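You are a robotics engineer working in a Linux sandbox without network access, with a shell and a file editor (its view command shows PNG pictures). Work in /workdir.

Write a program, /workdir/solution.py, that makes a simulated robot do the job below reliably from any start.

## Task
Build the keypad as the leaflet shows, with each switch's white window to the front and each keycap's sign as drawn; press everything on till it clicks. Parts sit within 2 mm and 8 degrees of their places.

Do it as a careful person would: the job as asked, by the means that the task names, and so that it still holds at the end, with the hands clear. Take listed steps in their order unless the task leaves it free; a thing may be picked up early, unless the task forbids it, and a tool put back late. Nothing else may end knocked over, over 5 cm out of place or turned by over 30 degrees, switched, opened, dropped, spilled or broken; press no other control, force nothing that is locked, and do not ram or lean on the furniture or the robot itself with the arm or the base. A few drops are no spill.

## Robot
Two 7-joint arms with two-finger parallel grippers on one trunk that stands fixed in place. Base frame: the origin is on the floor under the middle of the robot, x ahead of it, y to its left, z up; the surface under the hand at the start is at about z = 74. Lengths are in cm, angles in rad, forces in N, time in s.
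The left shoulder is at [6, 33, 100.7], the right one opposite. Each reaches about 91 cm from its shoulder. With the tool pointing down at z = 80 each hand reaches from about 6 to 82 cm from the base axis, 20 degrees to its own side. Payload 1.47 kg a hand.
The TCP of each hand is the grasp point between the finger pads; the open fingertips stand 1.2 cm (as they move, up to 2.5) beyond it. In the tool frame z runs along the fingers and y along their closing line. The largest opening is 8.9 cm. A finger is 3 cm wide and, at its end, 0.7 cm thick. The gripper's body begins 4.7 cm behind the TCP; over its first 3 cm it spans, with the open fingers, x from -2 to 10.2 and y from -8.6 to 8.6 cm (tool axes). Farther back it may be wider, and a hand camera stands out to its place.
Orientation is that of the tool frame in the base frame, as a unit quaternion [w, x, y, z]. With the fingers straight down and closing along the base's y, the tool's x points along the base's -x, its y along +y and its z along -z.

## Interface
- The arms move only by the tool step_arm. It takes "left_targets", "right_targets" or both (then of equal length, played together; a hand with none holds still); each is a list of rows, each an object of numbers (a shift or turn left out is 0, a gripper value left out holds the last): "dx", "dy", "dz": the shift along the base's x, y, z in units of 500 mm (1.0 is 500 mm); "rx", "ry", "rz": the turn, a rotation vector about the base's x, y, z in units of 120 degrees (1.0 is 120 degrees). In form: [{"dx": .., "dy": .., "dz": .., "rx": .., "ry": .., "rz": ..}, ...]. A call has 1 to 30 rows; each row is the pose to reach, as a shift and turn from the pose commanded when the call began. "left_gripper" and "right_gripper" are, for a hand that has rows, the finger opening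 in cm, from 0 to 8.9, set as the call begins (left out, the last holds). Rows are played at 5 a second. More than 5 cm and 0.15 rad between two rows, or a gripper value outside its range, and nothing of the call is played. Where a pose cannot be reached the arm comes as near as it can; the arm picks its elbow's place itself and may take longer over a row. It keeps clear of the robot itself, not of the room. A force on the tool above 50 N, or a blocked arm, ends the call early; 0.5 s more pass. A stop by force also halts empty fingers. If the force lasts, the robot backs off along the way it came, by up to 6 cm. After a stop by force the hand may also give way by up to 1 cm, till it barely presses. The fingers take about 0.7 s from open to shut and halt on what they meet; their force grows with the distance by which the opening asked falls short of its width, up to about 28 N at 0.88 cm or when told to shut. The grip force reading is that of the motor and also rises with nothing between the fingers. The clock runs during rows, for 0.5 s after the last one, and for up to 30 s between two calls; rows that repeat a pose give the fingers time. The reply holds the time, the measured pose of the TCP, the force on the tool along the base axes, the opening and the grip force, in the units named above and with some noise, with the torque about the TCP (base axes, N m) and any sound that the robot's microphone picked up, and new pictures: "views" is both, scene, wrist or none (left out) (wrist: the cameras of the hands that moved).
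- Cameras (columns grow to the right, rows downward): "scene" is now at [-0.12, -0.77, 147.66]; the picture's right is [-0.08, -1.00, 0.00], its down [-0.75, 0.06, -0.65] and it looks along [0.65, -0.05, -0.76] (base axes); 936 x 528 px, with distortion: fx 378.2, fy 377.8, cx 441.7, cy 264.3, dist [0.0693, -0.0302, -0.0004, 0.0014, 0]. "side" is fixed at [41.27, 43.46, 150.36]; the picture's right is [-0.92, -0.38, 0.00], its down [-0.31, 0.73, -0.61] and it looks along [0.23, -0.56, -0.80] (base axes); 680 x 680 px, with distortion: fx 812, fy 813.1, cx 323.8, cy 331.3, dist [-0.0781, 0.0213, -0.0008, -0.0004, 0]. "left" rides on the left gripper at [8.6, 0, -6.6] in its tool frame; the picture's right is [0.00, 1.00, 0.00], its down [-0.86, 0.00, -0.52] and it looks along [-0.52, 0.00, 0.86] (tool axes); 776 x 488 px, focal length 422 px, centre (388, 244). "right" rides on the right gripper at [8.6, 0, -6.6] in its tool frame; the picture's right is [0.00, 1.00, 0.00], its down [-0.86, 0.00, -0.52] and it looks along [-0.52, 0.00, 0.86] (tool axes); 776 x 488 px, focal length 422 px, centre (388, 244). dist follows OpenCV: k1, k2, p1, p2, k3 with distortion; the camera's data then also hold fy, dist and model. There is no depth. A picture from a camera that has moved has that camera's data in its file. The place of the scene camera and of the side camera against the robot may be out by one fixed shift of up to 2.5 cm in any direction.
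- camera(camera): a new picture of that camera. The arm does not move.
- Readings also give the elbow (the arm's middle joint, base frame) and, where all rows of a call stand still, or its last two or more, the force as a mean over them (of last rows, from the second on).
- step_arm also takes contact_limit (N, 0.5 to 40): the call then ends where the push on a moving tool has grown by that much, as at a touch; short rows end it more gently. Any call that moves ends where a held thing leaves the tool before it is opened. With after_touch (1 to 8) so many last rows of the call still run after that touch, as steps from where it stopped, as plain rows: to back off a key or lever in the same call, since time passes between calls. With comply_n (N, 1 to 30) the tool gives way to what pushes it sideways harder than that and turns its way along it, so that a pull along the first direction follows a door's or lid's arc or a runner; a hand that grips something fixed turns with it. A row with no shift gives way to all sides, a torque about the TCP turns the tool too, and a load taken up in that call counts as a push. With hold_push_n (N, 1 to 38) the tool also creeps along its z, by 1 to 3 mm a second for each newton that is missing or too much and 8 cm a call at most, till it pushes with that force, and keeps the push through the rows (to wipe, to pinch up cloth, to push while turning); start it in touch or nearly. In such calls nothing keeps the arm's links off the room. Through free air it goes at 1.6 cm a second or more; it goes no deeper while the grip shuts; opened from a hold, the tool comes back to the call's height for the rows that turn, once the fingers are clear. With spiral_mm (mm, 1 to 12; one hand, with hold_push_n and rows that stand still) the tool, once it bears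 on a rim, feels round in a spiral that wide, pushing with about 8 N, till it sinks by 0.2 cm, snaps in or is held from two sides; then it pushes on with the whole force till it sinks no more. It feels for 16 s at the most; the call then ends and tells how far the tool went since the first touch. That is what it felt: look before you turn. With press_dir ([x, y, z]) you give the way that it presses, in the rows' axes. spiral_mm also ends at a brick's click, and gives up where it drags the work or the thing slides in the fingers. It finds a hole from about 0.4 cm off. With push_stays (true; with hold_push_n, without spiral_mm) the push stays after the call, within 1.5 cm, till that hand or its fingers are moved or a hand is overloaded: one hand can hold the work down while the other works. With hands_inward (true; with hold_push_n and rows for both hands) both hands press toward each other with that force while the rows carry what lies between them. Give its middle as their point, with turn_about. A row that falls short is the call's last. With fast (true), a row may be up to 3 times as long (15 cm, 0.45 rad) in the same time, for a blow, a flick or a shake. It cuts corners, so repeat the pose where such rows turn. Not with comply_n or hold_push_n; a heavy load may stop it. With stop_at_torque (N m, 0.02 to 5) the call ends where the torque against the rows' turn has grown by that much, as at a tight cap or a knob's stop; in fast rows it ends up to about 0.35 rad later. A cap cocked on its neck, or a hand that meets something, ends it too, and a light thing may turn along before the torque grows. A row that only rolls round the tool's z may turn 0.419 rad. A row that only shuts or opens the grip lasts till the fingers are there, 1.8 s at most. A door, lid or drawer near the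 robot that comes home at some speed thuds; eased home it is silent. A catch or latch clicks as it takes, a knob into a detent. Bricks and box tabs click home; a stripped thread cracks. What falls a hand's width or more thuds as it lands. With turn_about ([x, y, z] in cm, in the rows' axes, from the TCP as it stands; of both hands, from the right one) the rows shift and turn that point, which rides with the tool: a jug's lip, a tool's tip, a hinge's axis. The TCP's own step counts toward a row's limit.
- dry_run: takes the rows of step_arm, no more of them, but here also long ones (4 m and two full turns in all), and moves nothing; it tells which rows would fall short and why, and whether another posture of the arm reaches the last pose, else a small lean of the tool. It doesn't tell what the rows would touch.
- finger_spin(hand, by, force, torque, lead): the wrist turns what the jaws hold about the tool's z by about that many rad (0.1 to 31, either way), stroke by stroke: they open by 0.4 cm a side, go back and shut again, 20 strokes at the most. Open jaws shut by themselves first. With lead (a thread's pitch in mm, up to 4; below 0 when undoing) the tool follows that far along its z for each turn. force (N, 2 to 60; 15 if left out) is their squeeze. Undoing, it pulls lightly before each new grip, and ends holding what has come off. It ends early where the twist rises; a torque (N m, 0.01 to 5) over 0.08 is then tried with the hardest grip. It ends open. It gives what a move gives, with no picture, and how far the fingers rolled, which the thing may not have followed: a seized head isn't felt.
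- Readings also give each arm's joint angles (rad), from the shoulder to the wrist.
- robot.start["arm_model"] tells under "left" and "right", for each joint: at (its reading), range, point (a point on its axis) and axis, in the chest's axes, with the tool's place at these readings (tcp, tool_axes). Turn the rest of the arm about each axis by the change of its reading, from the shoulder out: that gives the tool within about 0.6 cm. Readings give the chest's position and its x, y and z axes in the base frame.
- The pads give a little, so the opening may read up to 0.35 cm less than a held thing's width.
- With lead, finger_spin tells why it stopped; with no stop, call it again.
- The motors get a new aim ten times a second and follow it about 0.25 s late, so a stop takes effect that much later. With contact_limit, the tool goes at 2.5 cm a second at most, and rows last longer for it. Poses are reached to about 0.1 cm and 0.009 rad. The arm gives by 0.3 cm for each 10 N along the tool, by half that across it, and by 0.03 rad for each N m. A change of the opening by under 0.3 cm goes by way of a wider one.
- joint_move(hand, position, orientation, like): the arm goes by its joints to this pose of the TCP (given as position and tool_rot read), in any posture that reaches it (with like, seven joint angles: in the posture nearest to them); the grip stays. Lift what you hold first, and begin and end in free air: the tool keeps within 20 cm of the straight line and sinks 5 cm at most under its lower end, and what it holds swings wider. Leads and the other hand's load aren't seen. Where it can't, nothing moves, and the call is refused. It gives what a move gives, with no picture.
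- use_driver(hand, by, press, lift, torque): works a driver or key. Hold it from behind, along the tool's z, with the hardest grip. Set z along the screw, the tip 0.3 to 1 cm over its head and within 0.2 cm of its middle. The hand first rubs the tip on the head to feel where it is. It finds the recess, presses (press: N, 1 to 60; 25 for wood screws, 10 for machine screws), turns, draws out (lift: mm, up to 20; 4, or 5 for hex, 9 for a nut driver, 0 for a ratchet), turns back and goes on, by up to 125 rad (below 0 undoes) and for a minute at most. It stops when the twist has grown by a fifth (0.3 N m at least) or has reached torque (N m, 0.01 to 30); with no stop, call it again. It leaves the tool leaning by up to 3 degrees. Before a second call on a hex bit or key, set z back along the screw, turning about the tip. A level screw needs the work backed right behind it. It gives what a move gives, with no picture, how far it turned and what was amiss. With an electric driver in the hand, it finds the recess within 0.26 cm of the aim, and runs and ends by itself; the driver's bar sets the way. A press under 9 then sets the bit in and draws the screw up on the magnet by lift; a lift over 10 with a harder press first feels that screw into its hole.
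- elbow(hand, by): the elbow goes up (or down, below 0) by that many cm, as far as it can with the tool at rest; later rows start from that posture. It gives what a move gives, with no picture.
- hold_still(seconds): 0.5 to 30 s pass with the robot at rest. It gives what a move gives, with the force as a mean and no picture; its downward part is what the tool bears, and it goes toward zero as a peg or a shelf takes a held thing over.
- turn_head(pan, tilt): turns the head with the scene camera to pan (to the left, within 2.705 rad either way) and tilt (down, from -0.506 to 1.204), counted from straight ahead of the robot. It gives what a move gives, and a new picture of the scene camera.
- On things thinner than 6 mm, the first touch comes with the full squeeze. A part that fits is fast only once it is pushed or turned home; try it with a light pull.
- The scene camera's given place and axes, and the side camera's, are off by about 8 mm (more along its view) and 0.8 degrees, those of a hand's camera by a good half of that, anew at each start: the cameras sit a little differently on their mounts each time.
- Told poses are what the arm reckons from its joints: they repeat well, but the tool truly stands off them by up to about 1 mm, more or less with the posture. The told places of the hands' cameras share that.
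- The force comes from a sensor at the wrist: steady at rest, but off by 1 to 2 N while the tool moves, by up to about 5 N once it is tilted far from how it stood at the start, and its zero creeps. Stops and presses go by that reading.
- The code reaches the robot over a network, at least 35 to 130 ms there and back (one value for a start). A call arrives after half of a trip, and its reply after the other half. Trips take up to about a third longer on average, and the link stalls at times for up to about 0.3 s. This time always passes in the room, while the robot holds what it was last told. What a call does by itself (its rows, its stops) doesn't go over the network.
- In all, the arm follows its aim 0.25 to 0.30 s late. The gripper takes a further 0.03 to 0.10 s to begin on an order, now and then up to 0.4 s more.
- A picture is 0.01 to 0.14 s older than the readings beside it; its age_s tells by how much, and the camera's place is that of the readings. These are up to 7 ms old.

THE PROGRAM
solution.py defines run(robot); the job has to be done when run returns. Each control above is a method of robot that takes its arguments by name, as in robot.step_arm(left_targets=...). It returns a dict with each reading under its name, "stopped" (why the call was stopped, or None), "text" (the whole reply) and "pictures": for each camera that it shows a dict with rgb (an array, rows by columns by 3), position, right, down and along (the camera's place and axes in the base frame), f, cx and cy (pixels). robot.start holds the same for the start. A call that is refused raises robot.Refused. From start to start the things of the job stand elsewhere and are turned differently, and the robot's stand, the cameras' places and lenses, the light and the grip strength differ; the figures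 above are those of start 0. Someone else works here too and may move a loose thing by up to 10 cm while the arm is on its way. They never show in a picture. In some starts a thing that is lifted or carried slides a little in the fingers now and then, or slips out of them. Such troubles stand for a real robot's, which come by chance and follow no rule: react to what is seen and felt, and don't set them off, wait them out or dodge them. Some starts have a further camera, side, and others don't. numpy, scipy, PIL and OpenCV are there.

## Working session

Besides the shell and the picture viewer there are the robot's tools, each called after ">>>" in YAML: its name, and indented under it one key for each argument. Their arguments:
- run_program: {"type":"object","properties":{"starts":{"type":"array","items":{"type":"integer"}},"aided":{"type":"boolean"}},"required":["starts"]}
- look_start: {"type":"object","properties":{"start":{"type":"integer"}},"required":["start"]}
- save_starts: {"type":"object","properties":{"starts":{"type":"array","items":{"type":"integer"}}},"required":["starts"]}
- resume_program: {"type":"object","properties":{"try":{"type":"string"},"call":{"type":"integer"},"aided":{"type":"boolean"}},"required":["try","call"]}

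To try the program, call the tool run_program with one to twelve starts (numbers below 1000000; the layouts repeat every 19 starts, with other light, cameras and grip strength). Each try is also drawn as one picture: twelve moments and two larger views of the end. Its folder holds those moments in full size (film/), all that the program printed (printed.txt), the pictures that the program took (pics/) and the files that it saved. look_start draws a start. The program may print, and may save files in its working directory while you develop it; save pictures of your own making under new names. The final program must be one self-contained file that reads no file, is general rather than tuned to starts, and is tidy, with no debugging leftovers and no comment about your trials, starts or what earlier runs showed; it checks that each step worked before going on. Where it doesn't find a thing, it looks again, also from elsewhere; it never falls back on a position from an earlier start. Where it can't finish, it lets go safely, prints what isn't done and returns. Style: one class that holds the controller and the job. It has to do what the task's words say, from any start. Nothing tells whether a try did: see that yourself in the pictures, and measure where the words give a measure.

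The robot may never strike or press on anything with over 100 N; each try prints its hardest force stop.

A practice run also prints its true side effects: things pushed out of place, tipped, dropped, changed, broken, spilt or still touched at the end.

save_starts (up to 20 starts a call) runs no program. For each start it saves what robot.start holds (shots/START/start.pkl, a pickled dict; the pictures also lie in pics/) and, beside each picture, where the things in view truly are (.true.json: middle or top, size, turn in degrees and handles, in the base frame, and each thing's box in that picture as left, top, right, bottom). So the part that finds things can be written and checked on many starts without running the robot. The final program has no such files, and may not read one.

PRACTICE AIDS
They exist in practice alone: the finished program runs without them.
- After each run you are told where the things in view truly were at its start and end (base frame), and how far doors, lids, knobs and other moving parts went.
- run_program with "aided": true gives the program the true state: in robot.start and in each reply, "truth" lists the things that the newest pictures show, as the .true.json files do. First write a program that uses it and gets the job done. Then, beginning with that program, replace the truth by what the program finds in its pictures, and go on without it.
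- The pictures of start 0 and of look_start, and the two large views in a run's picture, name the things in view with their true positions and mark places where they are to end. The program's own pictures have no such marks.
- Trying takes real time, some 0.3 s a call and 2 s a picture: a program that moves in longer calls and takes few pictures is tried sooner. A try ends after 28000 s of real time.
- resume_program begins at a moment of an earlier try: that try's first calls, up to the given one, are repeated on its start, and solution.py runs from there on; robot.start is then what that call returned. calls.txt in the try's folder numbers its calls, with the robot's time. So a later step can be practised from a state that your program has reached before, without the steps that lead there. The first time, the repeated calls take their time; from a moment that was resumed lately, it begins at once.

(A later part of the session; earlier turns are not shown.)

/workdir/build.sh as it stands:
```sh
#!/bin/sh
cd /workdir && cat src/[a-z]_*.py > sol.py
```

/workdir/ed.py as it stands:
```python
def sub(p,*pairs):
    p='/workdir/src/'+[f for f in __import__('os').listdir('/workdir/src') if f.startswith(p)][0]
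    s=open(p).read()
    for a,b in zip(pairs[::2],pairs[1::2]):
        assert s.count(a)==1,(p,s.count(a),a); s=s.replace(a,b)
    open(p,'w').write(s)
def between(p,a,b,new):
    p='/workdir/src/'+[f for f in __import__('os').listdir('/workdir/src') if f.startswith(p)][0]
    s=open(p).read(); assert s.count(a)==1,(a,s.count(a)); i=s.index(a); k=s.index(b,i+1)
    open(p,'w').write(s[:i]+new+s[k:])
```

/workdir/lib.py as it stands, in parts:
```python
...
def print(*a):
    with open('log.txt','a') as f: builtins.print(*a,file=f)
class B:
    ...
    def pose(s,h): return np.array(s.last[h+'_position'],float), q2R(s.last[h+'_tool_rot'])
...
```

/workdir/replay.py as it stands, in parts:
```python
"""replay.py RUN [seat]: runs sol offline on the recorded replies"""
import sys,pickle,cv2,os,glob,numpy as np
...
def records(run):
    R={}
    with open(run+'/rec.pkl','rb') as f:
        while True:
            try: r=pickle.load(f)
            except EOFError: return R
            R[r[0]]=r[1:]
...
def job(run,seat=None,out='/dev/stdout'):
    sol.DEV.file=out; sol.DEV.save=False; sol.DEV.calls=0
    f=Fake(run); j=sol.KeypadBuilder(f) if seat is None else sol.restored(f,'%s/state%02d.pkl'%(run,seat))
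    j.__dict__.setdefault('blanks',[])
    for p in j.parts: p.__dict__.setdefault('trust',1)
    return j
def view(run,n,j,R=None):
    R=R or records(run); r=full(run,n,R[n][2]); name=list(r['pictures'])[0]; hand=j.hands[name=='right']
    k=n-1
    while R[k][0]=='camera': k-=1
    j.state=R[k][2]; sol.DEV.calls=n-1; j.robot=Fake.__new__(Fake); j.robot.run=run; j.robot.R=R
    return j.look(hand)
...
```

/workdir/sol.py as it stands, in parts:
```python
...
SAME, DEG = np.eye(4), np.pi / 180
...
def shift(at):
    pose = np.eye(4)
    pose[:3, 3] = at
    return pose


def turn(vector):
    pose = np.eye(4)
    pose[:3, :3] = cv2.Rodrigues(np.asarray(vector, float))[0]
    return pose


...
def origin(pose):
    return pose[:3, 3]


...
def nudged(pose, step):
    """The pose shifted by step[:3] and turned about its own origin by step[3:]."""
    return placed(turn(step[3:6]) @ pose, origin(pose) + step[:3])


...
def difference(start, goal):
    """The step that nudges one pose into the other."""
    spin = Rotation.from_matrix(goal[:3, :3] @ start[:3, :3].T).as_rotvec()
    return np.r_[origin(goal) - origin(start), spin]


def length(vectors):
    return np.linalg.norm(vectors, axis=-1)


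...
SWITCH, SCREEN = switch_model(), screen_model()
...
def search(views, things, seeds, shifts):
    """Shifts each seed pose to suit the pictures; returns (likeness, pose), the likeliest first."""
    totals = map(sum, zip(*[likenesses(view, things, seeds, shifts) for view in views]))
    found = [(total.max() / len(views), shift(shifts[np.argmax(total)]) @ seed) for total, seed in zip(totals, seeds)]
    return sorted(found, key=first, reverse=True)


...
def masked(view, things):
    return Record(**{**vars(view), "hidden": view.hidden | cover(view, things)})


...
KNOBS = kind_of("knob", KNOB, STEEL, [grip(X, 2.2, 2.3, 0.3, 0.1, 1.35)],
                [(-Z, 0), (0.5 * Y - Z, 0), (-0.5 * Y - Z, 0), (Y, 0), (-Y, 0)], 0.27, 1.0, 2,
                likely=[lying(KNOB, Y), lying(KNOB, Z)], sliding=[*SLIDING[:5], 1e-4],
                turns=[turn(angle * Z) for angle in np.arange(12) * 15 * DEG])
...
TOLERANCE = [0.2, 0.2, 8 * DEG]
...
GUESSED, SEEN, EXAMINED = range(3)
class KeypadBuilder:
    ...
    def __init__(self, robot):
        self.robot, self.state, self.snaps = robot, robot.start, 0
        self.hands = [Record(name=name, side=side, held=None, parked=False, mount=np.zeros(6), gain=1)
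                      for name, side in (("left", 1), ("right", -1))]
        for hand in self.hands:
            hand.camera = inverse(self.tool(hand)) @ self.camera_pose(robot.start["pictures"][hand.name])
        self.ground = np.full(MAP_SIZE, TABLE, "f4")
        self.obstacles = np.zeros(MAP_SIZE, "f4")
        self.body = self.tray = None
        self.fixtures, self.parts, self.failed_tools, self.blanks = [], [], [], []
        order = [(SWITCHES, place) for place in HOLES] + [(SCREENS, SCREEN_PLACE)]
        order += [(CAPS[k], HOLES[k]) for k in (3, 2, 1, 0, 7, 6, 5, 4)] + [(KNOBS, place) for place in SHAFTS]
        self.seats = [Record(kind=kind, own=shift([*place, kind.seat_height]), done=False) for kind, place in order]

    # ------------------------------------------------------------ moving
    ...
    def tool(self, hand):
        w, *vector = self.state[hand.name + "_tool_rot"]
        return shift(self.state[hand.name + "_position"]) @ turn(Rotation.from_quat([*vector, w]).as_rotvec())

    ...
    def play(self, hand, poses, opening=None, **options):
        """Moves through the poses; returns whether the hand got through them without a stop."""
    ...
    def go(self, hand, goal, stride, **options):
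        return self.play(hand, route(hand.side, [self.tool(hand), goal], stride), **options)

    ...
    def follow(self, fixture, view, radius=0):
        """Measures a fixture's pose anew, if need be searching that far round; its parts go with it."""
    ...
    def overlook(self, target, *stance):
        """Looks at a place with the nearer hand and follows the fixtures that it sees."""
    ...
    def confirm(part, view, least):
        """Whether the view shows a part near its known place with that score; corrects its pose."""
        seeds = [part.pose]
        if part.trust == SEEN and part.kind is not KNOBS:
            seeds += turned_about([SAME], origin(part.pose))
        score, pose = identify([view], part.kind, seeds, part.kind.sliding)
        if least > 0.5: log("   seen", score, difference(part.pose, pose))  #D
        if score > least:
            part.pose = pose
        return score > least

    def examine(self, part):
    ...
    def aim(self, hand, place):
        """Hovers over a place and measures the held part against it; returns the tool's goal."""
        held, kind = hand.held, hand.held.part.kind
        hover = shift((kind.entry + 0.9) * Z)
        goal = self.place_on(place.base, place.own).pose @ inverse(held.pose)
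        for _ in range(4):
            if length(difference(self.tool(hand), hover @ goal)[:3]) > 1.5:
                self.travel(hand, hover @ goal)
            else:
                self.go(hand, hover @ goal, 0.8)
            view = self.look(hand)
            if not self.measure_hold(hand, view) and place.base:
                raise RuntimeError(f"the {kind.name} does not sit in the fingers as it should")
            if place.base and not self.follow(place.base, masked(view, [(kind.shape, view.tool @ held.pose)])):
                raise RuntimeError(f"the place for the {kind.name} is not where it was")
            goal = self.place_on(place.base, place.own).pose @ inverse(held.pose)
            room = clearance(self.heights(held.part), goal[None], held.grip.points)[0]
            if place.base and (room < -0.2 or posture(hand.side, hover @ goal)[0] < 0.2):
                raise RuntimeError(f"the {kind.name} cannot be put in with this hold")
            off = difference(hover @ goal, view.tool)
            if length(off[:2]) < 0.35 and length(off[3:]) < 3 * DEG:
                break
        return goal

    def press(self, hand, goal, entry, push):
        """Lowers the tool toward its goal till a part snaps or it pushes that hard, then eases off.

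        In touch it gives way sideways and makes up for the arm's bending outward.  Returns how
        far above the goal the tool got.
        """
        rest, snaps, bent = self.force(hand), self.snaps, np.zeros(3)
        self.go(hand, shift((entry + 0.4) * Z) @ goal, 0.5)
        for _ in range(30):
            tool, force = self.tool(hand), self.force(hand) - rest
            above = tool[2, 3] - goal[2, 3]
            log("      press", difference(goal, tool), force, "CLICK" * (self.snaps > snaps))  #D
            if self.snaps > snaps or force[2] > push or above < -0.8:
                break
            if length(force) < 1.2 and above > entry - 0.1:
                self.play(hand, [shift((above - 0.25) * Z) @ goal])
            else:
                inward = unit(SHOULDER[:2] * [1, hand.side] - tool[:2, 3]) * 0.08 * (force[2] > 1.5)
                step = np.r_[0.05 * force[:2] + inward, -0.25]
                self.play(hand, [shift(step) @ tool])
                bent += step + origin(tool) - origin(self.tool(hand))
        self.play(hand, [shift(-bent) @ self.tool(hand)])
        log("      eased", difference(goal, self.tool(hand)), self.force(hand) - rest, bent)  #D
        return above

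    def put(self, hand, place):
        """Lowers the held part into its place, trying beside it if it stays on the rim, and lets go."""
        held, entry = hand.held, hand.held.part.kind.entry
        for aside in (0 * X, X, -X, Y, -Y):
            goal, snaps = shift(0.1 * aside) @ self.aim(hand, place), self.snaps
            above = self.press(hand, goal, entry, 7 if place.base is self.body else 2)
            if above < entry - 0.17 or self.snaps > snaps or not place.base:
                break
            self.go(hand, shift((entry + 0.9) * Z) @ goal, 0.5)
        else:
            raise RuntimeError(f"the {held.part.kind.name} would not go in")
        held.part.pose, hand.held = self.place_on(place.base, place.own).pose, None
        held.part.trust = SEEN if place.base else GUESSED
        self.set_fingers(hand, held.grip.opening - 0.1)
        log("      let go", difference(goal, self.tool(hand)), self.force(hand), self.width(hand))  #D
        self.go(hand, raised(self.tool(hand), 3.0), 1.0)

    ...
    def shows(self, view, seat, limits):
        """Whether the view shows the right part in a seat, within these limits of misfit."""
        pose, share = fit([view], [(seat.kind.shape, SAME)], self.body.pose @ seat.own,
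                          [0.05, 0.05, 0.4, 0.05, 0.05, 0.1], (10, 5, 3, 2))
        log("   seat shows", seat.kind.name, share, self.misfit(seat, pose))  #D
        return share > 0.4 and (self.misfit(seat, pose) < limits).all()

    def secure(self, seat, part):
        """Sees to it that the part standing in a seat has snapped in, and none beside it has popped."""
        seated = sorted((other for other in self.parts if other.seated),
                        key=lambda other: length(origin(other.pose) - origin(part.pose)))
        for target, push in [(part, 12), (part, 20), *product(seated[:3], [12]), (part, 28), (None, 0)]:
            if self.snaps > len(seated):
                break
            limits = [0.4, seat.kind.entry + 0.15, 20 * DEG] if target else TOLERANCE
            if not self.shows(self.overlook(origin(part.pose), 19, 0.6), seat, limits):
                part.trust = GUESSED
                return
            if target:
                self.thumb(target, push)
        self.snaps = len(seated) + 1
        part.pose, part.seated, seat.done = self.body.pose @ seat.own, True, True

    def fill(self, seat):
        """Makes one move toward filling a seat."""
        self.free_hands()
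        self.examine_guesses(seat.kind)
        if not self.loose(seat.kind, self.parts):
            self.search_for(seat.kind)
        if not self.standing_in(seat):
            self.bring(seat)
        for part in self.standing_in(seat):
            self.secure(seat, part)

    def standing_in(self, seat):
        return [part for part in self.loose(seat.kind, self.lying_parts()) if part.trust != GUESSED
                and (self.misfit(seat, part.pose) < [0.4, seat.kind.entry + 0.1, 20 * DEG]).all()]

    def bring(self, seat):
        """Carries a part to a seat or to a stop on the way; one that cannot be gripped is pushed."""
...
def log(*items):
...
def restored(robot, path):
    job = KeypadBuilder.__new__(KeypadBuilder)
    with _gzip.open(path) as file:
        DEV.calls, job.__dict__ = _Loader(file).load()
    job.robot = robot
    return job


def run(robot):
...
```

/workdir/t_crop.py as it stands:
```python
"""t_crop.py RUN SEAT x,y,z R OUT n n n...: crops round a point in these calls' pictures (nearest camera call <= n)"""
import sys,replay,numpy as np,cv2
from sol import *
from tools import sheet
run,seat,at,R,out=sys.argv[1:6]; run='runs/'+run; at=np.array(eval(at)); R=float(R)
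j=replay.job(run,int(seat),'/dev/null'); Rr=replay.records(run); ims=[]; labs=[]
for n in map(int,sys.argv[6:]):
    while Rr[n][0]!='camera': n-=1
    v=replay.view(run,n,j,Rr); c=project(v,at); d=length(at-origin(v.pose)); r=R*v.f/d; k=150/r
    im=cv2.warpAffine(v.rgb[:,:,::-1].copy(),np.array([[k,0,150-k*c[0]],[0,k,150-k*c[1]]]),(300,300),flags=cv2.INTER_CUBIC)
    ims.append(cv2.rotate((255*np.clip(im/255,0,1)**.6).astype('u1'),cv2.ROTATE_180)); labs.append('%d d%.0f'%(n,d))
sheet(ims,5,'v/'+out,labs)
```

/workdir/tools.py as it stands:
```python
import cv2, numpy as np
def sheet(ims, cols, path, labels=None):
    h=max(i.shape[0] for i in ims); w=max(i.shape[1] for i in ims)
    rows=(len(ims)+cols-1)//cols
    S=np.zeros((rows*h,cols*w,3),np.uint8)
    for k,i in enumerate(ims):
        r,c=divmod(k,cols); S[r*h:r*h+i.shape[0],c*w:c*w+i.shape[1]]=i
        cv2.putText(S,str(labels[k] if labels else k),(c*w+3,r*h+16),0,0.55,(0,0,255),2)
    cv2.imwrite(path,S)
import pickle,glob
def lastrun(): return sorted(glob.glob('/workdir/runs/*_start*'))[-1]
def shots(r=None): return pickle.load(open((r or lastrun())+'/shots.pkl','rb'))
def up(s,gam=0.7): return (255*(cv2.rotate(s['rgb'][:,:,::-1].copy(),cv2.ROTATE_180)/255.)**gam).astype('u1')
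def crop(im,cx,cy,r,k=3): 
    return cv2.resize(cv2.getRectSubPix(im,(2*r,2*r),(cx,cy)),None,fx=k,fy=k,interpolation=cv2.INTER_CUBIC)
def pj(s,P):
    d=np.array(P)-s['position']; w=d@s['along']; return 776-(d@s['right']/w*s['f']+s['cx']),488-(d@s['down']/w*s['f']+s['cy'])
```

```bash
cd /workdir && export OMP_NUM_THREADS=1 && python t_crop.py 014_start10 9 64.9,-4.4,77.6 3.5 c10.png 249 261 263 265 267; for r in runs/011_* runs/013_* runs/014_*; do echo $r; grep calibrated $r/log.txt | cut -c13-200; done
```

```text
runs/011_start11
calibrated left [-0.48 0.18 0.42 0.001 0.003 0.005] [69.72 -7.94 76.30 0.000 0.000 0.002] [0.87 0.83 0.82 0.89 0.76 0.78 0.84 0.79]
calibrated right [0.14 0.24 -0.02 0.012 0.004 0.004] [69.72 -7.91 76.40 0.000 0.000 0.001] [0.95 0.93 0.92 0.92 0.81 0.81 0.84 0.75]
runs/011_start12
calibrated left [0.07 0.34 0.09 0.012 0.007 -0.006] [69.79 2.17 76.30 0.000 0.000 -0.000] [0.89 0.89 0.91 0.92 0.79 0.75 0.76 0.75]
calibrated right [-0.46 -0.04 -0.31 -0.000 0.007 0.008] [69.73 2.01 76.46 -0.000 -0.000 -0.000] [0.93 0.95 0.90 0.93 0.80 0.78 0.84 0.81]
runs/011_start14
calibrated left [0.60 -0.03 0.20 0.002 0.003 0.008] [59.69 -3.02 76.38 -0.000 0.000 0.000] [0.90 0.91 0.88 0.91 0.80 0.76 0.80 0.85]
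calibrated right [0.18 -0.34 0.66 -0.002 0.002 0.003] [59.65 -2.91 76.36 0.000 0.000 0.002] [0.91 0.91 0.88 0.90 0.80 0.80 0.79 0.74]
runs/011_start16
calibrated left [0.42 0.04 -0.66 0.000 0.000 0.002] [69.78 -2.94 76.41 0.000 0.000 0.002] [0.88 0.88 0.88 0.95 0.82 0.82 0.87 0.83]
calibrated right [0.21 0.18 -0.32 0.000 0.006 -0.004] [69.53 -2.92 76.34 -0.000 0.000 0.004] [0.94 0.92 0.91 0.90 0.81 0.77 0.83 0.75]
runs/011_start2
calibrated left [0.24 -0.15 0.26 0.002 0.003 -0.002] [59.66 -2.99 76.37 0.000 0.000 -0.000] [0.89 0.89 0.88 0.88 0.78 0.77 0.77 0.81]
calibrated right [-0.14 -0.07 -0.36 0.000 0.006 -0.004] [59.77 -2.92 76.45 -0.000 -0.000 -0.000] [0.89 0.92 0.89 0.92 0.80 0.78 0.83 0.78]
runs/011_start3
calibrated left [-0.09 -0.42 0.51 -0.001 -0.005 0.004] [59.73 -7.98 76.40 -0.000 0.000 0.001] [0.91 0.93 0.93 0.93 0.80 0.78 0.81 0.79]
calibrated right [-0.25 0.02 -1.05 0.009 -0.004 -0.004] [59.74 -7.99 76.32 -0.000 0.000 0.001] [0.92 0.83 0.84 0.91 0.80 0.79 0.82 0.78]
runs/011_start5
calibrated left [-0.77 -0.20 0.07 -0.007 0.007 -0.000] [59.72 -13.01 76.50 -0.000 0.000 0.004] [0.86 0.84 0.92 0.88 0.81 0.79 0.85 0.83]
calibrated right [0.06 -0.10 1.47 0.002 -0.001 -0.002] [59.66 -13.09 76.34 0.000 0.000 -0.002] [0.94 0.95 0.87 0.92 0.73 0.72 0.73 0.70]
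runs/011_start7
calibrated left [0.01 0.27 -0.08 -0.000 0.002 -0.002] [59.68 -3.00 76.32 0.000 0.000 -0.000] [0.89 0.88 0.89 0.92 0.80 0.77 0.76 0.81]
calibrated right [0.12 -0.11 0.57 0.003 -0.004 0.000] [59.77 -2.96 76.45 0.000 -0.000 0.000] [0.90 0.92 0.88 0.92 0.81 0.79 0.80 0.76]
runs/013_start1
calibrated left [0.13 0.17 0.23 0.002 -0.002 0.005] [59.71 1.99 76.34 -0.000 0.000 -0.001] [0.79 0.78 0.79 0.85 0.86 0.83 0.83 0.82]
calibrated right [0.28 -0.13 0.41 0.004 0.001 0.008] [59.87 1.95 76.37 -0.000 -0.000 0.000] [0.83 0.83 0.80 0.89 0.76 0.75 0.83 0.77]
runs/013_start4
calibrated left [0.37 0.10 -0.81 0.000 0.001 -0.004] [59.72 -2.93 76.34 0.000 0.000 0.002] [0.89 0.90 0.88 0.88 0.86 0.82 0.84 0.86]
calibrated right [-0.25 0.17 0.23 -0.001 0.005 -0.002] [59.67 -2.96 76.32 -0.000 0.000 0.000] [0.87 0.90 0.85 0.93 0.76 0.76 0.81 0.70]
runs/013_start6
calibrated left [0.15 0.45 -1.07 0.007 -0.001 -0.001] [64.69 2.05 76.36 0.000 0.000 0.002] [0.90 0.88 0.92 0.91 0.82 0.81 0.83 0.83]
calibrated right [0.16 0.30 0.24 0.000 0.002 0.004] [64.70 2.06 76.31 -0.000 0.000 0.001] [0.92 0.93 0.93 0.94 0.81 0.79 0.83 0.77]
runs/013_start8
calibrated left [-0.30 -0.62 0.02 -0.000 0.001 -0.002] [59.75 -2.97 76.42 -0.000 0.000 0.001] [0.77 0.78 0.78 0.82 0.79 0.76 0.77 0.78]
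calibrated right [-0.39 -0.04 -0.35 0.001 -0.007 0.003] [59.69 -3.03 76.36 -0.000 -0.000 0.000] [0.88 0.90 0.84 0.91 0.83 0.80 0.82 0.79]
runs/014_start10
calibrated left [-0.06 0.09 -0.64 -0.001 0.007 -0.007] [64.72 -2.99 76.34 -0.000 0.000 -0.000] [0.87 0.88 0.91 0.88 0.85 0.79 0.86 0.87]
calibrated right [-0.31 -0.20 0.50 0.002 0.006 -0.001] [64.75 -2.77 76.48 -0.000 -0.000 0.004] [0.94 0.93 0.91 0.93 0.78 0.74 0.84 0.73]
runs/014_start13
calibrated left [-0.08 0.01 -1.30 0.003 0.002 -0.005] [59.74 -2.96 76.23 0.000 0.000 -0.001] [0.82 0.77 0.82 0.83 0.80 0.79 0.83 0.82]
calibrated right [0.58 0.19 0.23 -0.003 -0.006 -0.002] [59.72 -3.07 76.29 -0.000 -0.000 0.002] [0.90 0.89 0.87 0.92 0.78 0.78 0.79 0.76]
runs/014_start15
calibrated left [-0.53 0.07 0.22 0.000 0.005 -0.005] [59.71 -2.97 76.38 -0.000 0.000 -0.000] [0.87 0.89 0.89 0.89 0.84 0.82 0.80 0.85]
calibrated right [0.03 -0.03 -0.42 -0.008 0.000 0.001] [59.77 -3.09 76.33 -0.000 -0.000 -0.001] [0.82 0.83 0.83 0.89 0.75 0.76 0.80 0.78]
runs/014_start9
calibrated left [0.59 0.07 0.10 0.003 0.006 0.005] [64.66 -2.90 76.30 0.000 0.000 0.002] [0.91 0.88 0.92 0.88 0.80 0.79 0.80 0.80]
calibrated right [-0.26 0.13 -0.27 -0.006 -0.002 0.007] [64.70 -3.04 76.32 -0.000 0.000 0.001] [0.88 0.82 0.85 0.92 0.79 0.79 0.80 0.76]
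```

View /workdir/v/c10.png

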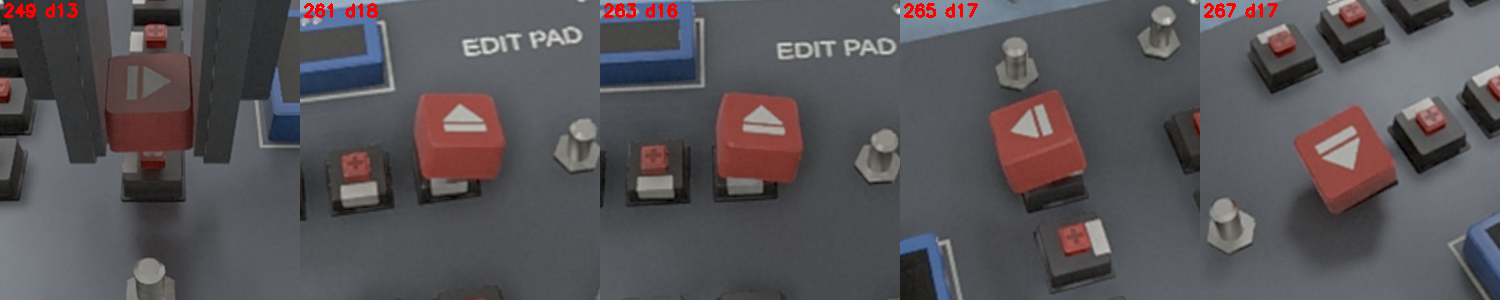

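```bash
cd /workdir && cat > t_press.py <<'E'
import re,glob,numpy as np,sys
np.set_printoptions(precision=2,suppress=True,linewidth=170)
P=[]
for run in sorted(sum([glob.glob('runs/%s_*'%r) for r in sys.argv[1:]],[])):
    kind=None; cur=None; body=False
    for l in open(run+'/log.txt'):
        m=re.search(r'plan (\w+)( keycap)? (\w+)',l)
        if m: kind='cap' if m[2] else m[1]; hand=m[3]; body=False
        if 'follow' in l: body='follow body' in l
        if 'seat shows' in l: kind='thumb'
        m=re.search(r'press \[(.*?)\] \[(.*?)\] ?(CLICK)?',l)
        if m:
            if cur is None: cur=dict(run=run[5:],n=int(l[:4]),kind=kind,hand=hand,body=body,e=[],f=[],click=False)
            cur['e'].append(np.array(m[1].split(),float)); cur['f'].append(np.array(m[2].split(),float)); cur['click']|=bool(m[3])
        elif 'eased' in l and cur: P.append(cur); cur=None
P=[p for p in P if p['body']]
A=np.array([(p['e'][k][[0,1,3,4,5]],p['e'][k+1][[0,1,3,4,5]]) for p in P for k in range(len(p['e'])-1) if np.linalg.norm(p['f'][k+1])<1 and p['e'][k][2]>.45])
print(len(A),'sd',A[:,0].std(0)*10,A[:,1].std(0)*10,'slope',[round(np.polyfit(A[:,0,i],A[:,1,i],1)[0],2) for i in range(5)])
for k in range(4): print('step',k,np.array([p['e'][k] for p in P if len(p['e'])>k]).std(0)*10)
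for kind in ('switch','screen','cap','knob','thumb'):
    Q=[p for p in P if p['kind']==kind]
    if not Q: continue
    C=[p for p in Q if p['click']]
    print(kind,len(Q),'clicked',len(C))
    if C:
        print('  end above',np.percentile([p['e'][-1][2] for p in C],[0,5,50,95,100]),'force',np.percentile([p['f'][-1][2] for p in C],[0,5,50,95,100]))
        first=[next((k for k,f in enumerate(p['f']) if f[2]>1.2),len(p['f'])-1) for p in C]
        print('  touch above',np.percentile([p['e'][k][2] for p,k in zip(C,first)],[0,5,50,95,100]),'lateral',np.percentile([np.linalg.norm(p['e'][k][:2]) for p,k in zip(C,first)],[5,50,80,95,100]))
    for p in Q:
        if not p['click']: print('  NO',p['run'],p['n'],p['hand'],p['e'][-1],p['f'][-1])
E
python t_press.py 011 013 014
```

```text
615 sd [0.42 0.45 0.03 0.04 0.03] [0.43 0.44 0.04 0.04 0.04] slope [np.float64(-0.49), np.float64(-0.45), np.float64(-0.4), np.float64(-0.37), np.float64(-0.36)]
step 0 [0.41 0.44 1.8  0.03 0.03 0.03]
step 1 [0.42 0.45 1.76 0.04 0.04 0.03]
step 2 [0.43 0.42 1.88 0.04 0.04 0.04]
step 3 [0.35 0.39 2.21 0.04 0.04 0.04]
switch 129 clicked 124
  end above [-0.12 -0.06 -0.    0.09  0.21] force [0.9  2.02 4.7  6.28 7.3 ]
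  touch above [-0.06  0.01  0.1   0.21  0.48] lateral [0.02 0.04 0.07 0.09 0.15]
  NO 011_start11 88 right [-0.01 -0.07  0.09 -0.   -0.    0.  ] [-0.8 -0.9  8. ]
  NO 011_start3 164 right [ 0.01 -0.09  0.62 -0.   -0.    0.  ] [-0.9  0.   8.5]
  NO 011_start3 172 right [ 0.04 -0.05  0.27  0.01 -0.01  0.  ] [-1.1 -0.1 10.4]
  NO 011_start5 56 right [ 0.11 -0.01  0.41  0.01 -0.01 -0.  ] [-0.1 -0.8 11. ]
  NO 013_start8 296 right [-0.06  0.04 -0.05  0.   -0.01  0.  ] [-0.6 -0.4  4.8]
screen 20 clicked 16
  end above [-0.06 -0.04  0.04  0.14  0.19] force [1.4  1.7  4.   5.77 7.8 ]
  touch above [-0.01  0.01  0.17  0.74  0.83] lateral [0.02 0.04 0.06 0.17 0.17]
  NO 011_start11 206 right [-0.01  0.02  0.78  0.01 -0.01 -0.01] [ 0.4 -0.3  7.4]
  NO 011_start11 215 right [ 0.    0.02  0.77  0.01 -0.01  0.  ] [-1.2 -0.1  7.8]
  NO 011_start5 230 right [ 0.05 -0.05  0.72  0.    0.   -0.  ] [-3.  -1.   7.3]
  NO 014_start9 189 right [ 0.01  0.05  0.81  0.   -0.01 -0.  ] [-0.1  0.6  8.5]
cap 118 clicked 116
  end above [-0.18 -0.15 -0.06  0.01  0.07] force [-1.6   1.2   2.8   4.33  5.6 ]
  touch above [-0.17 -0.11 -0.05  0.04  0.14] lateral [0.02 0.05 0.08 0.11 0.15]
  NO 013_start6 2023 right [ 0.05 -0.03 -0.58  0.   -0.   -0.  ] [-1.6 -1.   8.4]
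  NO 014_start10 250 right [ 0.01 -0.13  0.14  0.01 -0.   -0.  ] [0.8 0.2 7.8]
knob 30 clicked 30
  end above [-0.24 -0.15 -0.1   0.02  0.06] force [-0.2   0.29  3.55  6.32  7.3 ]
  touch above [-0.12 -0.03  0.83  0.96  0.97] lateral [0.03 0.06 0.08 0.13 0.17]
thumb 10 clicked 4
  end above [-0.01 -0.    0.04  0.11  0.12] force [2.6  2.75 4.2  5.99 6.2 ]
  touch above [0.05 0.05 0.1  0.17 0.18] lateral [0.05 0.06 0.07 0.09 0.09]
  NO 013_start6 2040 right [-0.01  0.03 -0.57  0.   -0.01  0.01] [-2.2  0.7 14.8]
  NO 013_start6 2057 right [-0.05  0.05 -0.58 -0.01 -0.02  0.  ] [ 0.   0.6 20.5]
  NO 013_start6 2076 right [ 0.06 -0.07  0.01 -0.   -0.01 -0.  ] [-1.1  0.4 14. ]
  NO 013_start6 2091 right [-0.04  0.05 -0.02 -0.01 -0.01 -0.01] [ 0.6  0.  12.9]
  NO 013_start6 2106 right [-0.05  0.01  0.63 -0.01 -0.02  0.01] [ 0.   0.2 13.7]
  NO 013_start6 2119 right [-0.08 -0.05 -0.63 -0.02 -0.03  0.01] [-1.9  1.3 29.3]
```

```bash
cd /workdir && for s in 9 13 15; do echo == $s; grep "TROUBLE\|examined\|shove\|gone\|seat shows\|NOTE\|plan screen\|plan knob" runs/014_start$s/log.txt | grep -v "heard: snap" | cut -c1-190; done; sed -n '/==== seat 8/,/==== seat 9/p' runs/014_start9/log.txt
```

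```text
== 9
 178  227.3    examined screen 0.90 3 [73.12 -17.01 75.37] was [73.04 -16.87 75.23] tilt 26.07
 178  227.3 plan screen right cost 2.66 from [73.10 -16.95 75.23] 26.07 to [68.71 -1.26 76.40] 0.00 leans 26.07 0.00 own 0.68
 227  291.8       NOTE stopped in row 4 (right hand): the force on the tool changed by as much as was asked; the commanded pose now lies on the row's line, as far along as the tool got
 341  414.8 plan knob right cost 0.52 from [53.75 -8.08 74.61] 0.01 to [64.86 -7.80 76.68] 0.00 leans 0.01 0.00 own 0.42
 361  438.5 plan knob left cost 2.48 from [78.41 6.72 74.61] 0.07 to [60.87 -7.77 76.63] 0.00 leans 14.93 15.00 own 1.26
 369  451.7       NOTE left hand out of reach, approached as far as the arm can: row 4 (row 4: joint 1 at its end (1 is at the shoulder); short by 1.3 cm and 0.035 rad)
 370  452.5       NOTE left hand out of reach, approached as far as the arm can: row 1 (row 1: joint 1 at its end (1 is at the shoulder); short by 1.3 cm and 0.0 rad)
 387  476.2    seat shows screen 0.93 [0.01 0.01 0.02]
 387  476.2    seat shows red keycap 0.91 [0.01 0.01 0.01]
 387  476.2    seat shows purple keycap 0.94 [0.01 0.00 0.01]
 387  476.2    seat shows green keycap 0.88 [0.01 0.00 0.02]
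 387  476.2    seat shows blue keycap 0.93 [0.01 0.01 0.02]
 387  476.2    seat shows pink keycap 0.95 [0.02 0.02 0.01]
 387  476.2    seat shows orange keycap 0.83 [0.02 0.06 0.01]
 387  476.2    seat shows yellow keycap 0.89 [0.02 0.03 0.02]
 387  476.2    seat shows white keycap 0.96 [0.01 0.00 0.01]
 387  476.2    seat shows knob 0.83 [0.01 0.03 0.02]
 387  476.2    seat shows knob 0.85 [0.00 0.03 0.02]
== 13
 175  234.2    examined screen 0.92 3 [73.61 4.44 75.18] was [73.56 4.31 75.27] tilt 26.02
 175  234.2 plan screen left cost 5.30 from [73.59 4.50 75.04] 26.02 to [50.87 6.00 75.04] 26.57 leans 19.00 18.43 own 0.68
 198  275.9    examined screen 0.89 3 [50.88 5.98 75.21] was [50.80 6.00 75.17] tilt 26.04
 198  275.9 plan screen left cost 1.52 from [50.94 5.98 75.08] 26.04 to [63.81 -1.34 76.36] 0.00 leans 26.04 0.00 own 0.70
 351  467.1 plan knob right cost 0.51 from [44.77 -21.36 73.86] 0.11 to [59.93 -7.83 76.60] 0.00 leans 0.11 0.00 own 0.42
 359  482.0    examined knob 0.68 3 [44.71 -21.30 74.73] was [44.77 -21.36 74.60] tilt 1.86
 359  482.0 plan knob right cost 0.44 from [44.69 -21.28 74.00] 1.86 to [59.93 -7.83 76.60] 0.00 leans 1.86 0.00 own 0.32
 378  514.8 plan knob right cost 0.64 from [72.32 -26.63 74.57] 0.06 to [55.89 -7.83 76.55] 0.00 leans 0.06 0.00 own 0.46
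 399  541.5    seat shows screen 0.81 [0.01 0.04 0.01]
 399  541.5    seat shows red keycap 0.97 [0.01 0.00 0.01]
 399  541.5    seat shows purple keycap 0.98 [0.01 0.02 0.01]
 399  541.5    seat shows green keycap 0.91 [0.01 0.00 0.02]
 399  541.5    seat shows blue keycap 0.94 [0.01 0.02 0.01]
 399  541.5    seat shows pink keycap 0.87 [0.01 -0.02 0.01]
 399  541.5    seat shows orange keycap 0.93 [0.00 -0.04 0.01]
 399  541.5    seat shows yellow keycap 0.87 [0.01 -0.06 0.01]
 399  541.5    seat shows white keycap 0.93 [0.00 -0.02 0.01]
 399  541.5    seat shows knob 0.93 [0.00 0.03 0.01]
 399  541.5    seat shows knob 0.90 [0.00 0.04 0.01]
== 15
 172  211.3    examined screen 0.88 3 [48.08 16.92 75.29] was [48.08 16.92 75.24] tilt 26.04
 172  211.3 plan screen left cost 1.61 from [48.02 16.94 75.16] 26.04 to [63.79 -1.35 76.43] 0.00 leans 26.04 0.00 own 0.70
 322  381.1 plan knob right cost 0.52 from [48.05 -26.53 74.65] 0.08 to [60.03 -7.87 76.67] 0.00 leans 0.08 0.00 own 0.42
 330  395.1    examined knob 0.69 3 [48.02 -26.54 75.44] was [48.05 -26.53 75.39] tilt 2.68
 330  395.1 plan knob right cost 0.53 from [69.55 -27.85 74.65] 0.05 to [60.03 -7.87 76.67] 0.00 leans 0.05 0.00 own 0.42
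 339  418.4    examined knob 0.75 3 [69.44 -27.82 75.44] was [69.55 -27.85 75.39] tilt 2.03
 339  418.4 plan knob right cost 0.56 from [69.43 -27.80 74.70] 2.03 to [60.03 -7.87 76.67] 0.00 leans 2.03 0.00 own 0.42
 360  450.9 plan knob right cost 0.65 from [48.00 -26.51 74.70] 2.68 to [56.02 -7.84 76.62] 0.00 leans 2.68 0.00 own 0.46
 380  474.8    seat shows screen 0.79 [0.00 0.02 0.00]
 380  474.8    seat shows red keycap 0.96 [0.01 0.04 0.01]
 380  474.8    seat shows purple keycap 0.95 [0.01 0.03 0.01]
 380  474.8    seat shows green keycap 0.95 [0.01 0.01 0.01]
 380  474.8    seat shows blue keycap 0.91 [0.01 0.00 0.01]
 380  474.8    seat shows pink keycap 0.82 [0.01 -0.01 0.01]
 380  474.8    seat shows orange keycap 0.96 [0.01 -0.02 0.01]
 380  474.8    seat shows yellow keycap 0.88 [0.00 -0.03 0.01]
 380  474.8    seat shows white keycap 0.85 [0.01 0.01 0.01]
 380  474.8    seat shows knob 0.88 [0.00 0.05 0.02]
 380  474.8    seat shows knob 0.90 [0.01 0.07 0.02]
 170  208.7 ==== seat 8 cpu 27.25
 178  227.3    examined screen 0.90 3 [73.12 -17.01 75.37] was [73.04 -16.87 75.23] tilt 26.07
 178  227.3 plan screen right cost 2.66 from [73.10 -16.95 75.23] 26.07 to [68.71 -1.26 76.40] 0.00 leans 26.07 0.00 own 0.68
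 181  242.1    seen 0.92 [0.00 -0.03 -0.05 0.002 0.002 0.000]
 183  244.5       settle [0.03 0.09 0.01 0.000 -0.000 0.004]
 184  245.2       settle [0.01 -0.01 0.04 -0.000 -0.001 -0.006]
 185  246.7    gripped 4.00 [0.60 -0.30 0.20] [0.00 -0.01 0.04 -0.000 -0.001 -0.006]
 188  252.2    in hand 0.75 [0.08 -0.01 0.20 -0.007 -0.015 0.001] w 4.00
 188  252.2    follow body [-0.02 -0.10 0.04 0.000 0.001 -0.004] 0.60
 189  253.2       press [-0.03 -0.10 1.16 -0.001 0.002 -0.004] [-0.30 0.10 -0.10] 
 190  254.0       press [0.04 0.07 0.94 -0.001 0.000 0.004] [-0.20 -0.20 -0.10] 
 191  254.7       press [0.03 0.07 0.83 0.001 -0.002 -0.002] [-0.30 0.30 2.10] 
 192  255.5       press [0.02 0.07 0.82 0.001 -0.006 -0.002] [-0.40 -0.20 5.70] 
 193  256.3       press [0.01 0.05 0.81 0.003 -0.008 -0.002] [-0.10 0.60 8.50] 
 194  257.0       eased [0.01 0.06 0.82 0.001 -0.006 -0.004] [0.70 0.30 2.70] [-0.16 -0.05 -0.48]
 197  258.8    in hand 0.81 [-0.03 -0.01 0.03 0.002 -0.003 0.002] w 4.00
 197  258.8    follow body [0.01 0.02 -0.01 0.000 0.001 0.000] 0.61
 198  260.0       press [0.02 0.00 1.07 0.000 0.005 0.002] [0.00 0.20 -0.10] 
 199  260.8       press [-0.03 0.02 0.87 0.000 -0.005 0.002] [0.30 0.30 0.40] 
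 200  261.5       press [0.01 0.03 0.64 0.002 -0.003 -0.004] [1.20 0.70 1.40] 
 201  262.3       press [0.01 0.02 0.34 0.000 -0.001 -0.004] [0.40 0.80 0.60] 
 202  263.0       press [0.05 0.06 0.18 0.000 -0.001 -0.004] [-1.20 0.10 2.40] 
 203  263.8       NOTE heard: snap
 203  263.8       press [0.05 0.06 0.11 -0.002 -0.007 -0.004] [-0.10 0.20 4.80] CLICK
 204  264.6       eased [0.05 0.06 0.11 -0.002 -0.005 -0.004] [-1.20 0.10 1.60] [-0.09 0.01 -0.22]
 205  265.5       let go [0.06 0.05 0.10 -0.002 0.003 -0.004] [0.40 0.30 -0.40] 4.89
 206  266.7 ==== seat 9 cpu 36.90
```

```bash
cd /workdir && for r in runs/011_* runs/014_*; do echo $r $(sed -n '/==== seat 17/,$p' $r/log.txt | grep " seen" | awk '{print $4}'); done; sed -n '/==== seat 17/,$p' runs/014_start15/log.txt | head -50;  sed -n '/==== seat 18/,$p' runs/014_start9/log.txt | head -32; export OMP_NUM_THREADS=1;  python t_crop.py 014_start15 17 48.02,-26.54,75.44 3.5 c10.png 324 326 328 330 362
```

```text
runs/011_start11 0.53 0.61
runs/011_start12 0.70 0.77
runs/011_start14 0.59 0.56
runs/011_start16 0.66 0.76
runs/011_start2 0.67 0.72
runs/011_start3 0.61 0.64
runs/011_start5 0.75 0.50
runs/011_start7 0.60 0.65
runs/014_start10
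runs/014_start13 0.49 0.52 0.70
runs/014_start15 0.55 0.57 0.61 0.65
runs/014_start9 0.63 0.72
 322  381.1 ==== seat 17 cpu 38.15
 322  381.1 plan knob right cost 0.52 from [48.05 -26.53 74.65] 0.08 to [60.03 -7.87 76.67] 0.00 leans 0.08 0.00 own 0.42
 324  386.1    seen 0.55 [0.06 -0.02 -0.01 0.001 0.002 0.000]
 330  395.1    examined knob 0.69 3 [48.02 -26.54 75.44] was [48.05 -26.53 75.39] tilt 2.68
 330  395.1 plan knob right cost 0.53 from [69.55 -27.85 74.65] 0.05 to [60.03 -7.87 76.67] 0.00 leans 0.05 0.00 own 0.42
 333  408.4    seen 0.57 [-0.04 -0.00 -0.00 0.004 0.001 -0.000]
 339  418.4    examined knob 0.75 3 [69.44 -27.82 75.44] was [69.55 -27.85 75.39] tilt 2.03
 339  418.4 plan knob right cost 0.56 from [69.43 -27.80 74.70] 2.03 to [60.03 -7.87 76.67] 0.00 leans 2.03 0.00 own 0.42
 342  433.1    seen 0.61 [0.06 0.04 0.00 0.001 0.000 -0.000]
 344  435.4       settle [-0.04 0.02 -0.21 -0.001 0.002 -0.001]
 345  436.2       settle [-0.05 -0.03 0.07 0.001 0.001 0.008]
 346  437.2    gripped 2.17 [0.60 -0.10 0.60] [-0.05 -0.03 0.06 0.001 0.001 0.008]
 349  440.9    in hand 0.74 [0.01 -0.01 0.04 -0.023 -0.018 -0.000] w 2.17
 349  440.9    follow body [-0.00 0.03 -0.05 -0.000 -0.001 -0.000] 0.84
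 350  442.2       press [0.04 -0.00 1.41 -0.002 -0.001 0.000] [0.40 0.10 -0.10] 
 351  443.0       press [-0.06 -0.08 1.12 0.005 -0.002 0.000] [0.40 0.30 0.10] 
 352  443.7       press [0.06 0.05 0.93 -0.005 0.005 0.000] [0.40 0.00 0.60] 
 353  444.5       press [0.01 -0.05 0.85 0.005 -0.002 -0.002] [-1.20 -0.40 3.70] 
 354  445.3       press [-0.08 -0.12 0.38 0.005 -0.005 -0.003] [2.60 0.30 0.40] 
 355  446.0       press [-0.02 -0.09 0.10 0.005 -0.002 0.000] [-0.10 0.30 -0.20] 
 356  446.8       press [-0.03 -0.09 0.02 0.005 -0.002 0.000] [-0.80 -0.40 2.60] 
 357  447.6       NOTE heard: snap
 357  447.6       press [-0.06 -0.12 -0.07 0.007 -0.006 -0.003] [-1.90 -1.30 5.40] CLICK
 358  448.4       eased [-0.05 -0.12 -0.07 0.006 -0.003 -0.003] [-1.90 -0.50 3.90] [-0.05 -0.01 -0.08]
 359  449.8       let go [-0.06 -0.12 -0.08 0.005 -0.005 -0.003] [0.30 0.30 0.60] 3.01
 360  450.9 ==== seat 18 cpu 56.05
 360  450.9 plan knob right cost 0.65 from [48.00 -26.51 74.70] 2.68 to [56.02 -7.84 76.62] 0.00 leans 2.68 0.00 own 0.46
 362  454.7    seen 0.65 [0.04 0.03 -0.01 0.001 -0.000 -0.000]
 364  456.9       settle [-0.04 0.04 -0.00 -0.001 -0.001 -0.001]
 365  457.9    gripped 2.17 [0.50 0.20 0.60] [-0.05 0.03 -0.00 -0.001 -0.001 -0.001]
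 368  461.9    in hand 0.73 [-0.03 -0.01 -0.01 0.016 -0.034 -0.001] w 2.17
 368  461.9    follow body [0.01 -0.02 -0.00 -0.001 0.000 0.003] 0.86
 369  463.1       press [-0.01 -0.02 1.38 -0.005 0.004 -0.002] [-0.10 -0.30 0.30] 
 370  463.9       press [-0.01 0.01 1.14 0.005 0.003 -0.000] [0.00 0.10 0.50] 
 371  464.6       press [0.00 0.03 0.97 -0.004 -0.005 -0.000] [-1.80 -0.10 2.00] 
 372  465.4       press [-0.06 -0.02 0.91 -0.003 -0.007 -0.002] [-2.00 -1.00 5.10] 
 373  466.2       press [-0.20 -0.08 0.42 -0.002 -0.009 -0.002] [2.10 1.30 1.40] 
 374  466.9       press [-0.17 -0.07 0.11 -0.004 -0.005 -0.000] [0.70 0.40 0.90] 
 375  467.7       NOTE heard: snap
 375  467.7       press [-0.16 -0.06 -0.04 -0.001 -0.003 -0.000] [0.00 -0.10 1.90] CLICK
 376  468.5       eased [-0.16 -0.06 -0.05 -0.001 -0.003 -0.000] [0.00 0.00 1.80] [-0.03 0.05 0.01]
 377  469.4       let go [-0.16 -0.17 -0.18 -0.001 -0.003 -0.000] [0.60 0.00 0.90] 3.01
 380  474.8    follow body [-0.08 -0.00 0.01 -0.001 -0.000 -0.002] 0.87
 380  474.8    follow tray [0.07 -0.10 -0.09 -0.000 0.000 -0.000] 0.89
 380  474.8    follow tray [0.05 -0.10 -0.02 -0.000 0.000 -0.000] 0.97
 380  474.8    seat shows screen 0.79 [0.00 0.02 0.00]
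 380  474.8    seat shows red keycap 0.96 [0.01 0.04 0.01]
 380  474.8    seat shows purple keycap 0.95 [0.01 0.03 0.01]
 380  474.8    seat shows green keycap 0.95 [0.01 0.01 0.01]
 380  474.8    seat shows blue keycap 0.91 [0.01 0.00 0.01]
 361  438.5 ==== seat 18 cpu 44.07
 361  438.5 plan knob left cost 2.48 from [78.41 6.72 74.61] 0.07 to [60.87 -7.77 76.63] 0.00 leans 14.93 15.00 own 1.26
 364  445.8    seen 0.72 [0.04 -0.22 0.01 -0.000 -0.001 0.000]
 366  448.2       settle [-0.02 -0.05 0.04 -0.004 0.001 -0.001]
 367  449.2    gripped 2.16 [0.00 -0.20 0.30] [-0.03 -0.04 0.02 -0.006 0.001 -0.001]
 369  451.7       NOTE left hand out of reach, approached as far as the arm can: row 4 (row 4: joint 1 at its end (1 is at the shoulder); short by 1.3 cm and 0.035 rad)
 370  452.5       NOTE left hand out of reach, approached as far as the arm can: row 1 (row 1: joint 1 at its end (1 is at the shoulder); short by 1.3 cm and 0.0 rad)
 374  461.6    in hand 0.84 [-0.06 -0.00 -0.09 -0.000 -0.014 -0.000] w 2.16
 374  461.6    follow body [-0.04 0.18 -0.00 0.000 -0.001 0.001] 0.76
 375  462.9       press [0.01 -0.03 1.41 0.001 0.002 -0.005] [0.00 -0.10 0.40] 
 376  463.6       press [-0.01 -0.03 1.17 0.000 0.002 0.004] [0.30 -0.30 0.40] 
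 377  464.4       press [-0.01 0.03 0.91 0.002 -0.006 -0.003] [0.00 0.10 0.20] 
 378  465.2       press [0.07 0.01 0.73 -0.000 0.004 -0.000] [1.40 -0.40 0.40] 
 379  465.9       press [0.05 -0.02 0.38 0.002 0.005 -0.003] [1.00 -0.30 0.30] 
 380  466.7       press [0.07 -0.04 0.13 0.002 0.005 -0.003] [0.40 -0.40 0.30] 
 381  467.5       NOTE heard: snap
 381  467.5       press [0.10 -0.03 -0.05 0.001 0.002 -0.000] [-1.10 0.30 0.80] CLICK
 382  468.2       eased [0.10 -0.03 -0.05 -0.001 0.001 -0.001] [1.50 0.00 1.30] [0.11 -0.01 0.03]
 383  469.2       let go [0.01 -0.07 -0.17 -0.001 0.001 -0.001] [0.10 -0.30 0.00] 2.95
 387  476.2    follow body [0.12 -0.15 -0.00 -0.000 -0.001 -0.001] 0.82
 387  476.2    follow tray [0.19 -0.11 -0.03 -0.000 -0.000 -0.005] 0.92
 387  476.2    follow tray [0.26 -0.04 0.00 0.000 0.000 -0.002] 0.96
 387  476.2    seat shows screen 0.93 [0.01 0.01 0.02]
 387  476.2    seat shows red keycap 0.91 [0.01 0.01 0.01]
 387  476.2    seat shows purple keycap 0.94 [0.01 0.00 0.01]
 387  476.2    seat shows green keycap 0.88 [0.01 0.00 0.02]
 387  476.2    seat shows blue keycap 0.93 [0.01 0.01 0.02]
 387  476.2    seat shows pink keycap 0.95 [0.02 0.02 0.01]
 387  476.2    seat shows orange keycap 0.83 [0.02 0.06 0.01]
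 387  476.2    seat shows yellow keycap 0.89 [0.02 0.03 0.02]
 387  476.2    seat shows white keycap 0.96 [0.01 0.00 0.01]
 387  476.2    seat shows knob 0.83 [0.01 0.03 0.02]
```

View /workdir/v/c10.png

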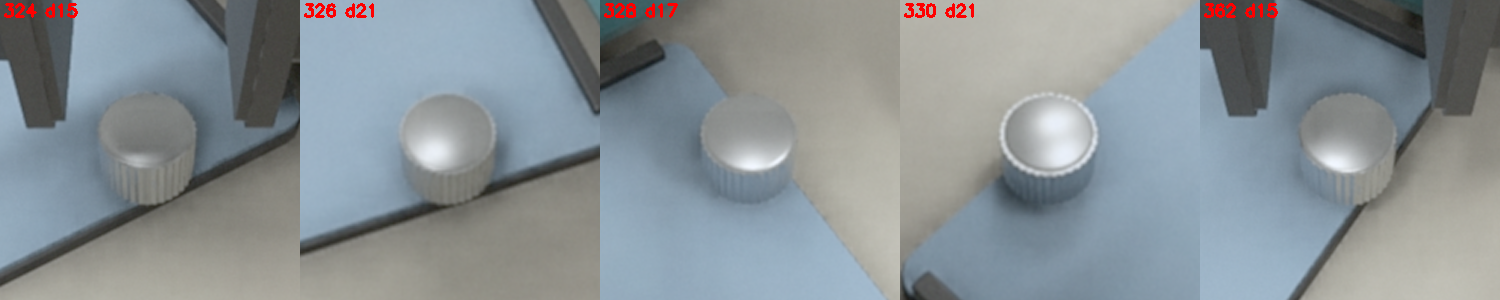

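```bash
cd /workdir && python - <<'E'
from ed import *
sub('f','''            if length(force) < 1.2 and above > entry - 0.1:
                self.play(hand, [shift((above - 0.25) * Z) @ goal])
''','''            if length(force) < 1.2:
                self.play(hand, [nudged(tool, 0.4 * difference(tool, shift((above - 0.6) * Z) @ goal))])
''')
between('f','''    def put(self, hand, place):''','''        held.part.pose, hand.held = self.place_on''','''    def put(self, hand, place):
        """Lowers the held part into its place and lets go.

        A part that stays on the rim, or does not snap into the body, is lifted and tried again
        a little to each side.
        """
        held, entry, latches = hand.held, hand.held.part.kind.entry, place.base is self.body
        for tries, aside in enumerate([0 * X, X, -X, Y, -Y, 0 * X, X + Y, -X - Y, X - Y, Y - X]):
            goal, snaps = shift(0.12 * aside) @ self.aim(hand, place), self.snaps
            sunk = self.press(hand, goal, entry, 7 if latches else 2) < entry - 0.17
            if self.snaps > snaps or not place.base or sunk and (tries > 4 or not latches):
                break
            self.go(hand, shift((entry + 0.9) * Z) @ goal, 0.5)
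        else:
            raise RuntimeError(f"the {held.part.kind.name} would not go in")
''')
sub('f','''            if place.base and not self.follow(place.base, masked(view, [(kind.shape, view.tool @ held.pose)])):
''','''            if place.base and not self.follow(place.base, masked(view, [(kind.shape, view.tool @ held.pose)]), 1.5):
''',
'''        if score > least:
            part.pose = pose
        return score > least
''','''        found = score > least - 0.14 * (part.kind is KNOBS)
        if found:
            part.pose = pose
        return found
''',
'''            limits = [0.4, seat.kind.entry + 0.15, 20 * DEG] if target else TOLERANCE
            if not self.shows(self.overlook(origin(part.pose), 19, 0.6), seat, limits):
                part.trust = GUESSED
                return
''','''            limits = [0.25, seat.kind.entry + 0.15, 10 * DEG] if target else TOLERANCE
            if not self.shows(self.overlook(origin(part.pose), 19, 0.6), seat, limits):
                part.trust, seat.askew = GUESSED, True
                return
''',
'''        if not self.standing_in(seat):
            self.bring(seat)
''','''        if seat.askew or not self.standing_in(seat):
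            seat.askew = False
            self.bring(seat)
''',
'''[0.4, seat.kind.entry + 0.1, 20 * DEG]).all()]''','''[0.25, seat.kind.entry + 0.15, 10 * DEG]).all()]''',
'''        self.seats = [Record(kind=kind, own=shift([*place, kind.seat_height]), done=False) for kind, place in order]
''','''        self.seats = [Record(kind=kind, own=shift([*place, kind.seat_height]), done=False, askew=False)
                      for kind, place in order]
''')
s=open('replay.py').read()
s=s.replace("    return j\n","    for q in j.seats: q.__dict__.setdefault('askew',False)\n    return j\n",1); open('replay.py','w').write(s)
s=open('src/z_dev.py').read()
s=s.replace("    job.robot = robot\n","    job.robot = robot\n    for seat in job.seats:\n        vars(seat).setdefault('askew', False)\n"); open('src/z_dev.py','w').write(s)
E
./build.sh; cat > /tmp/t.py <<'E'
import sys; sys.path.insert(0,'/workdir')
import replay,time,sol
from sol import *
run='runs/014_start10'; j=replay.job(run,3); R=replay.records(run)
v=replay.view(run,90,j,R); P=j.body.pose.copy(); t=time.time()
held=v.tool@shift([0,0,2.4])@turn(np.pi*X)
print(j.follow(j.body,masked(v,[(SWITCH,held)]),1.5),time.time()-t)
E
OMP_NUM_THREADS=1 python /tmp/t.py
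```

```text
True 0.27782440185546875
y [0.03 0.18 0.16 0.001 -0.007 0.005] 0.84
```

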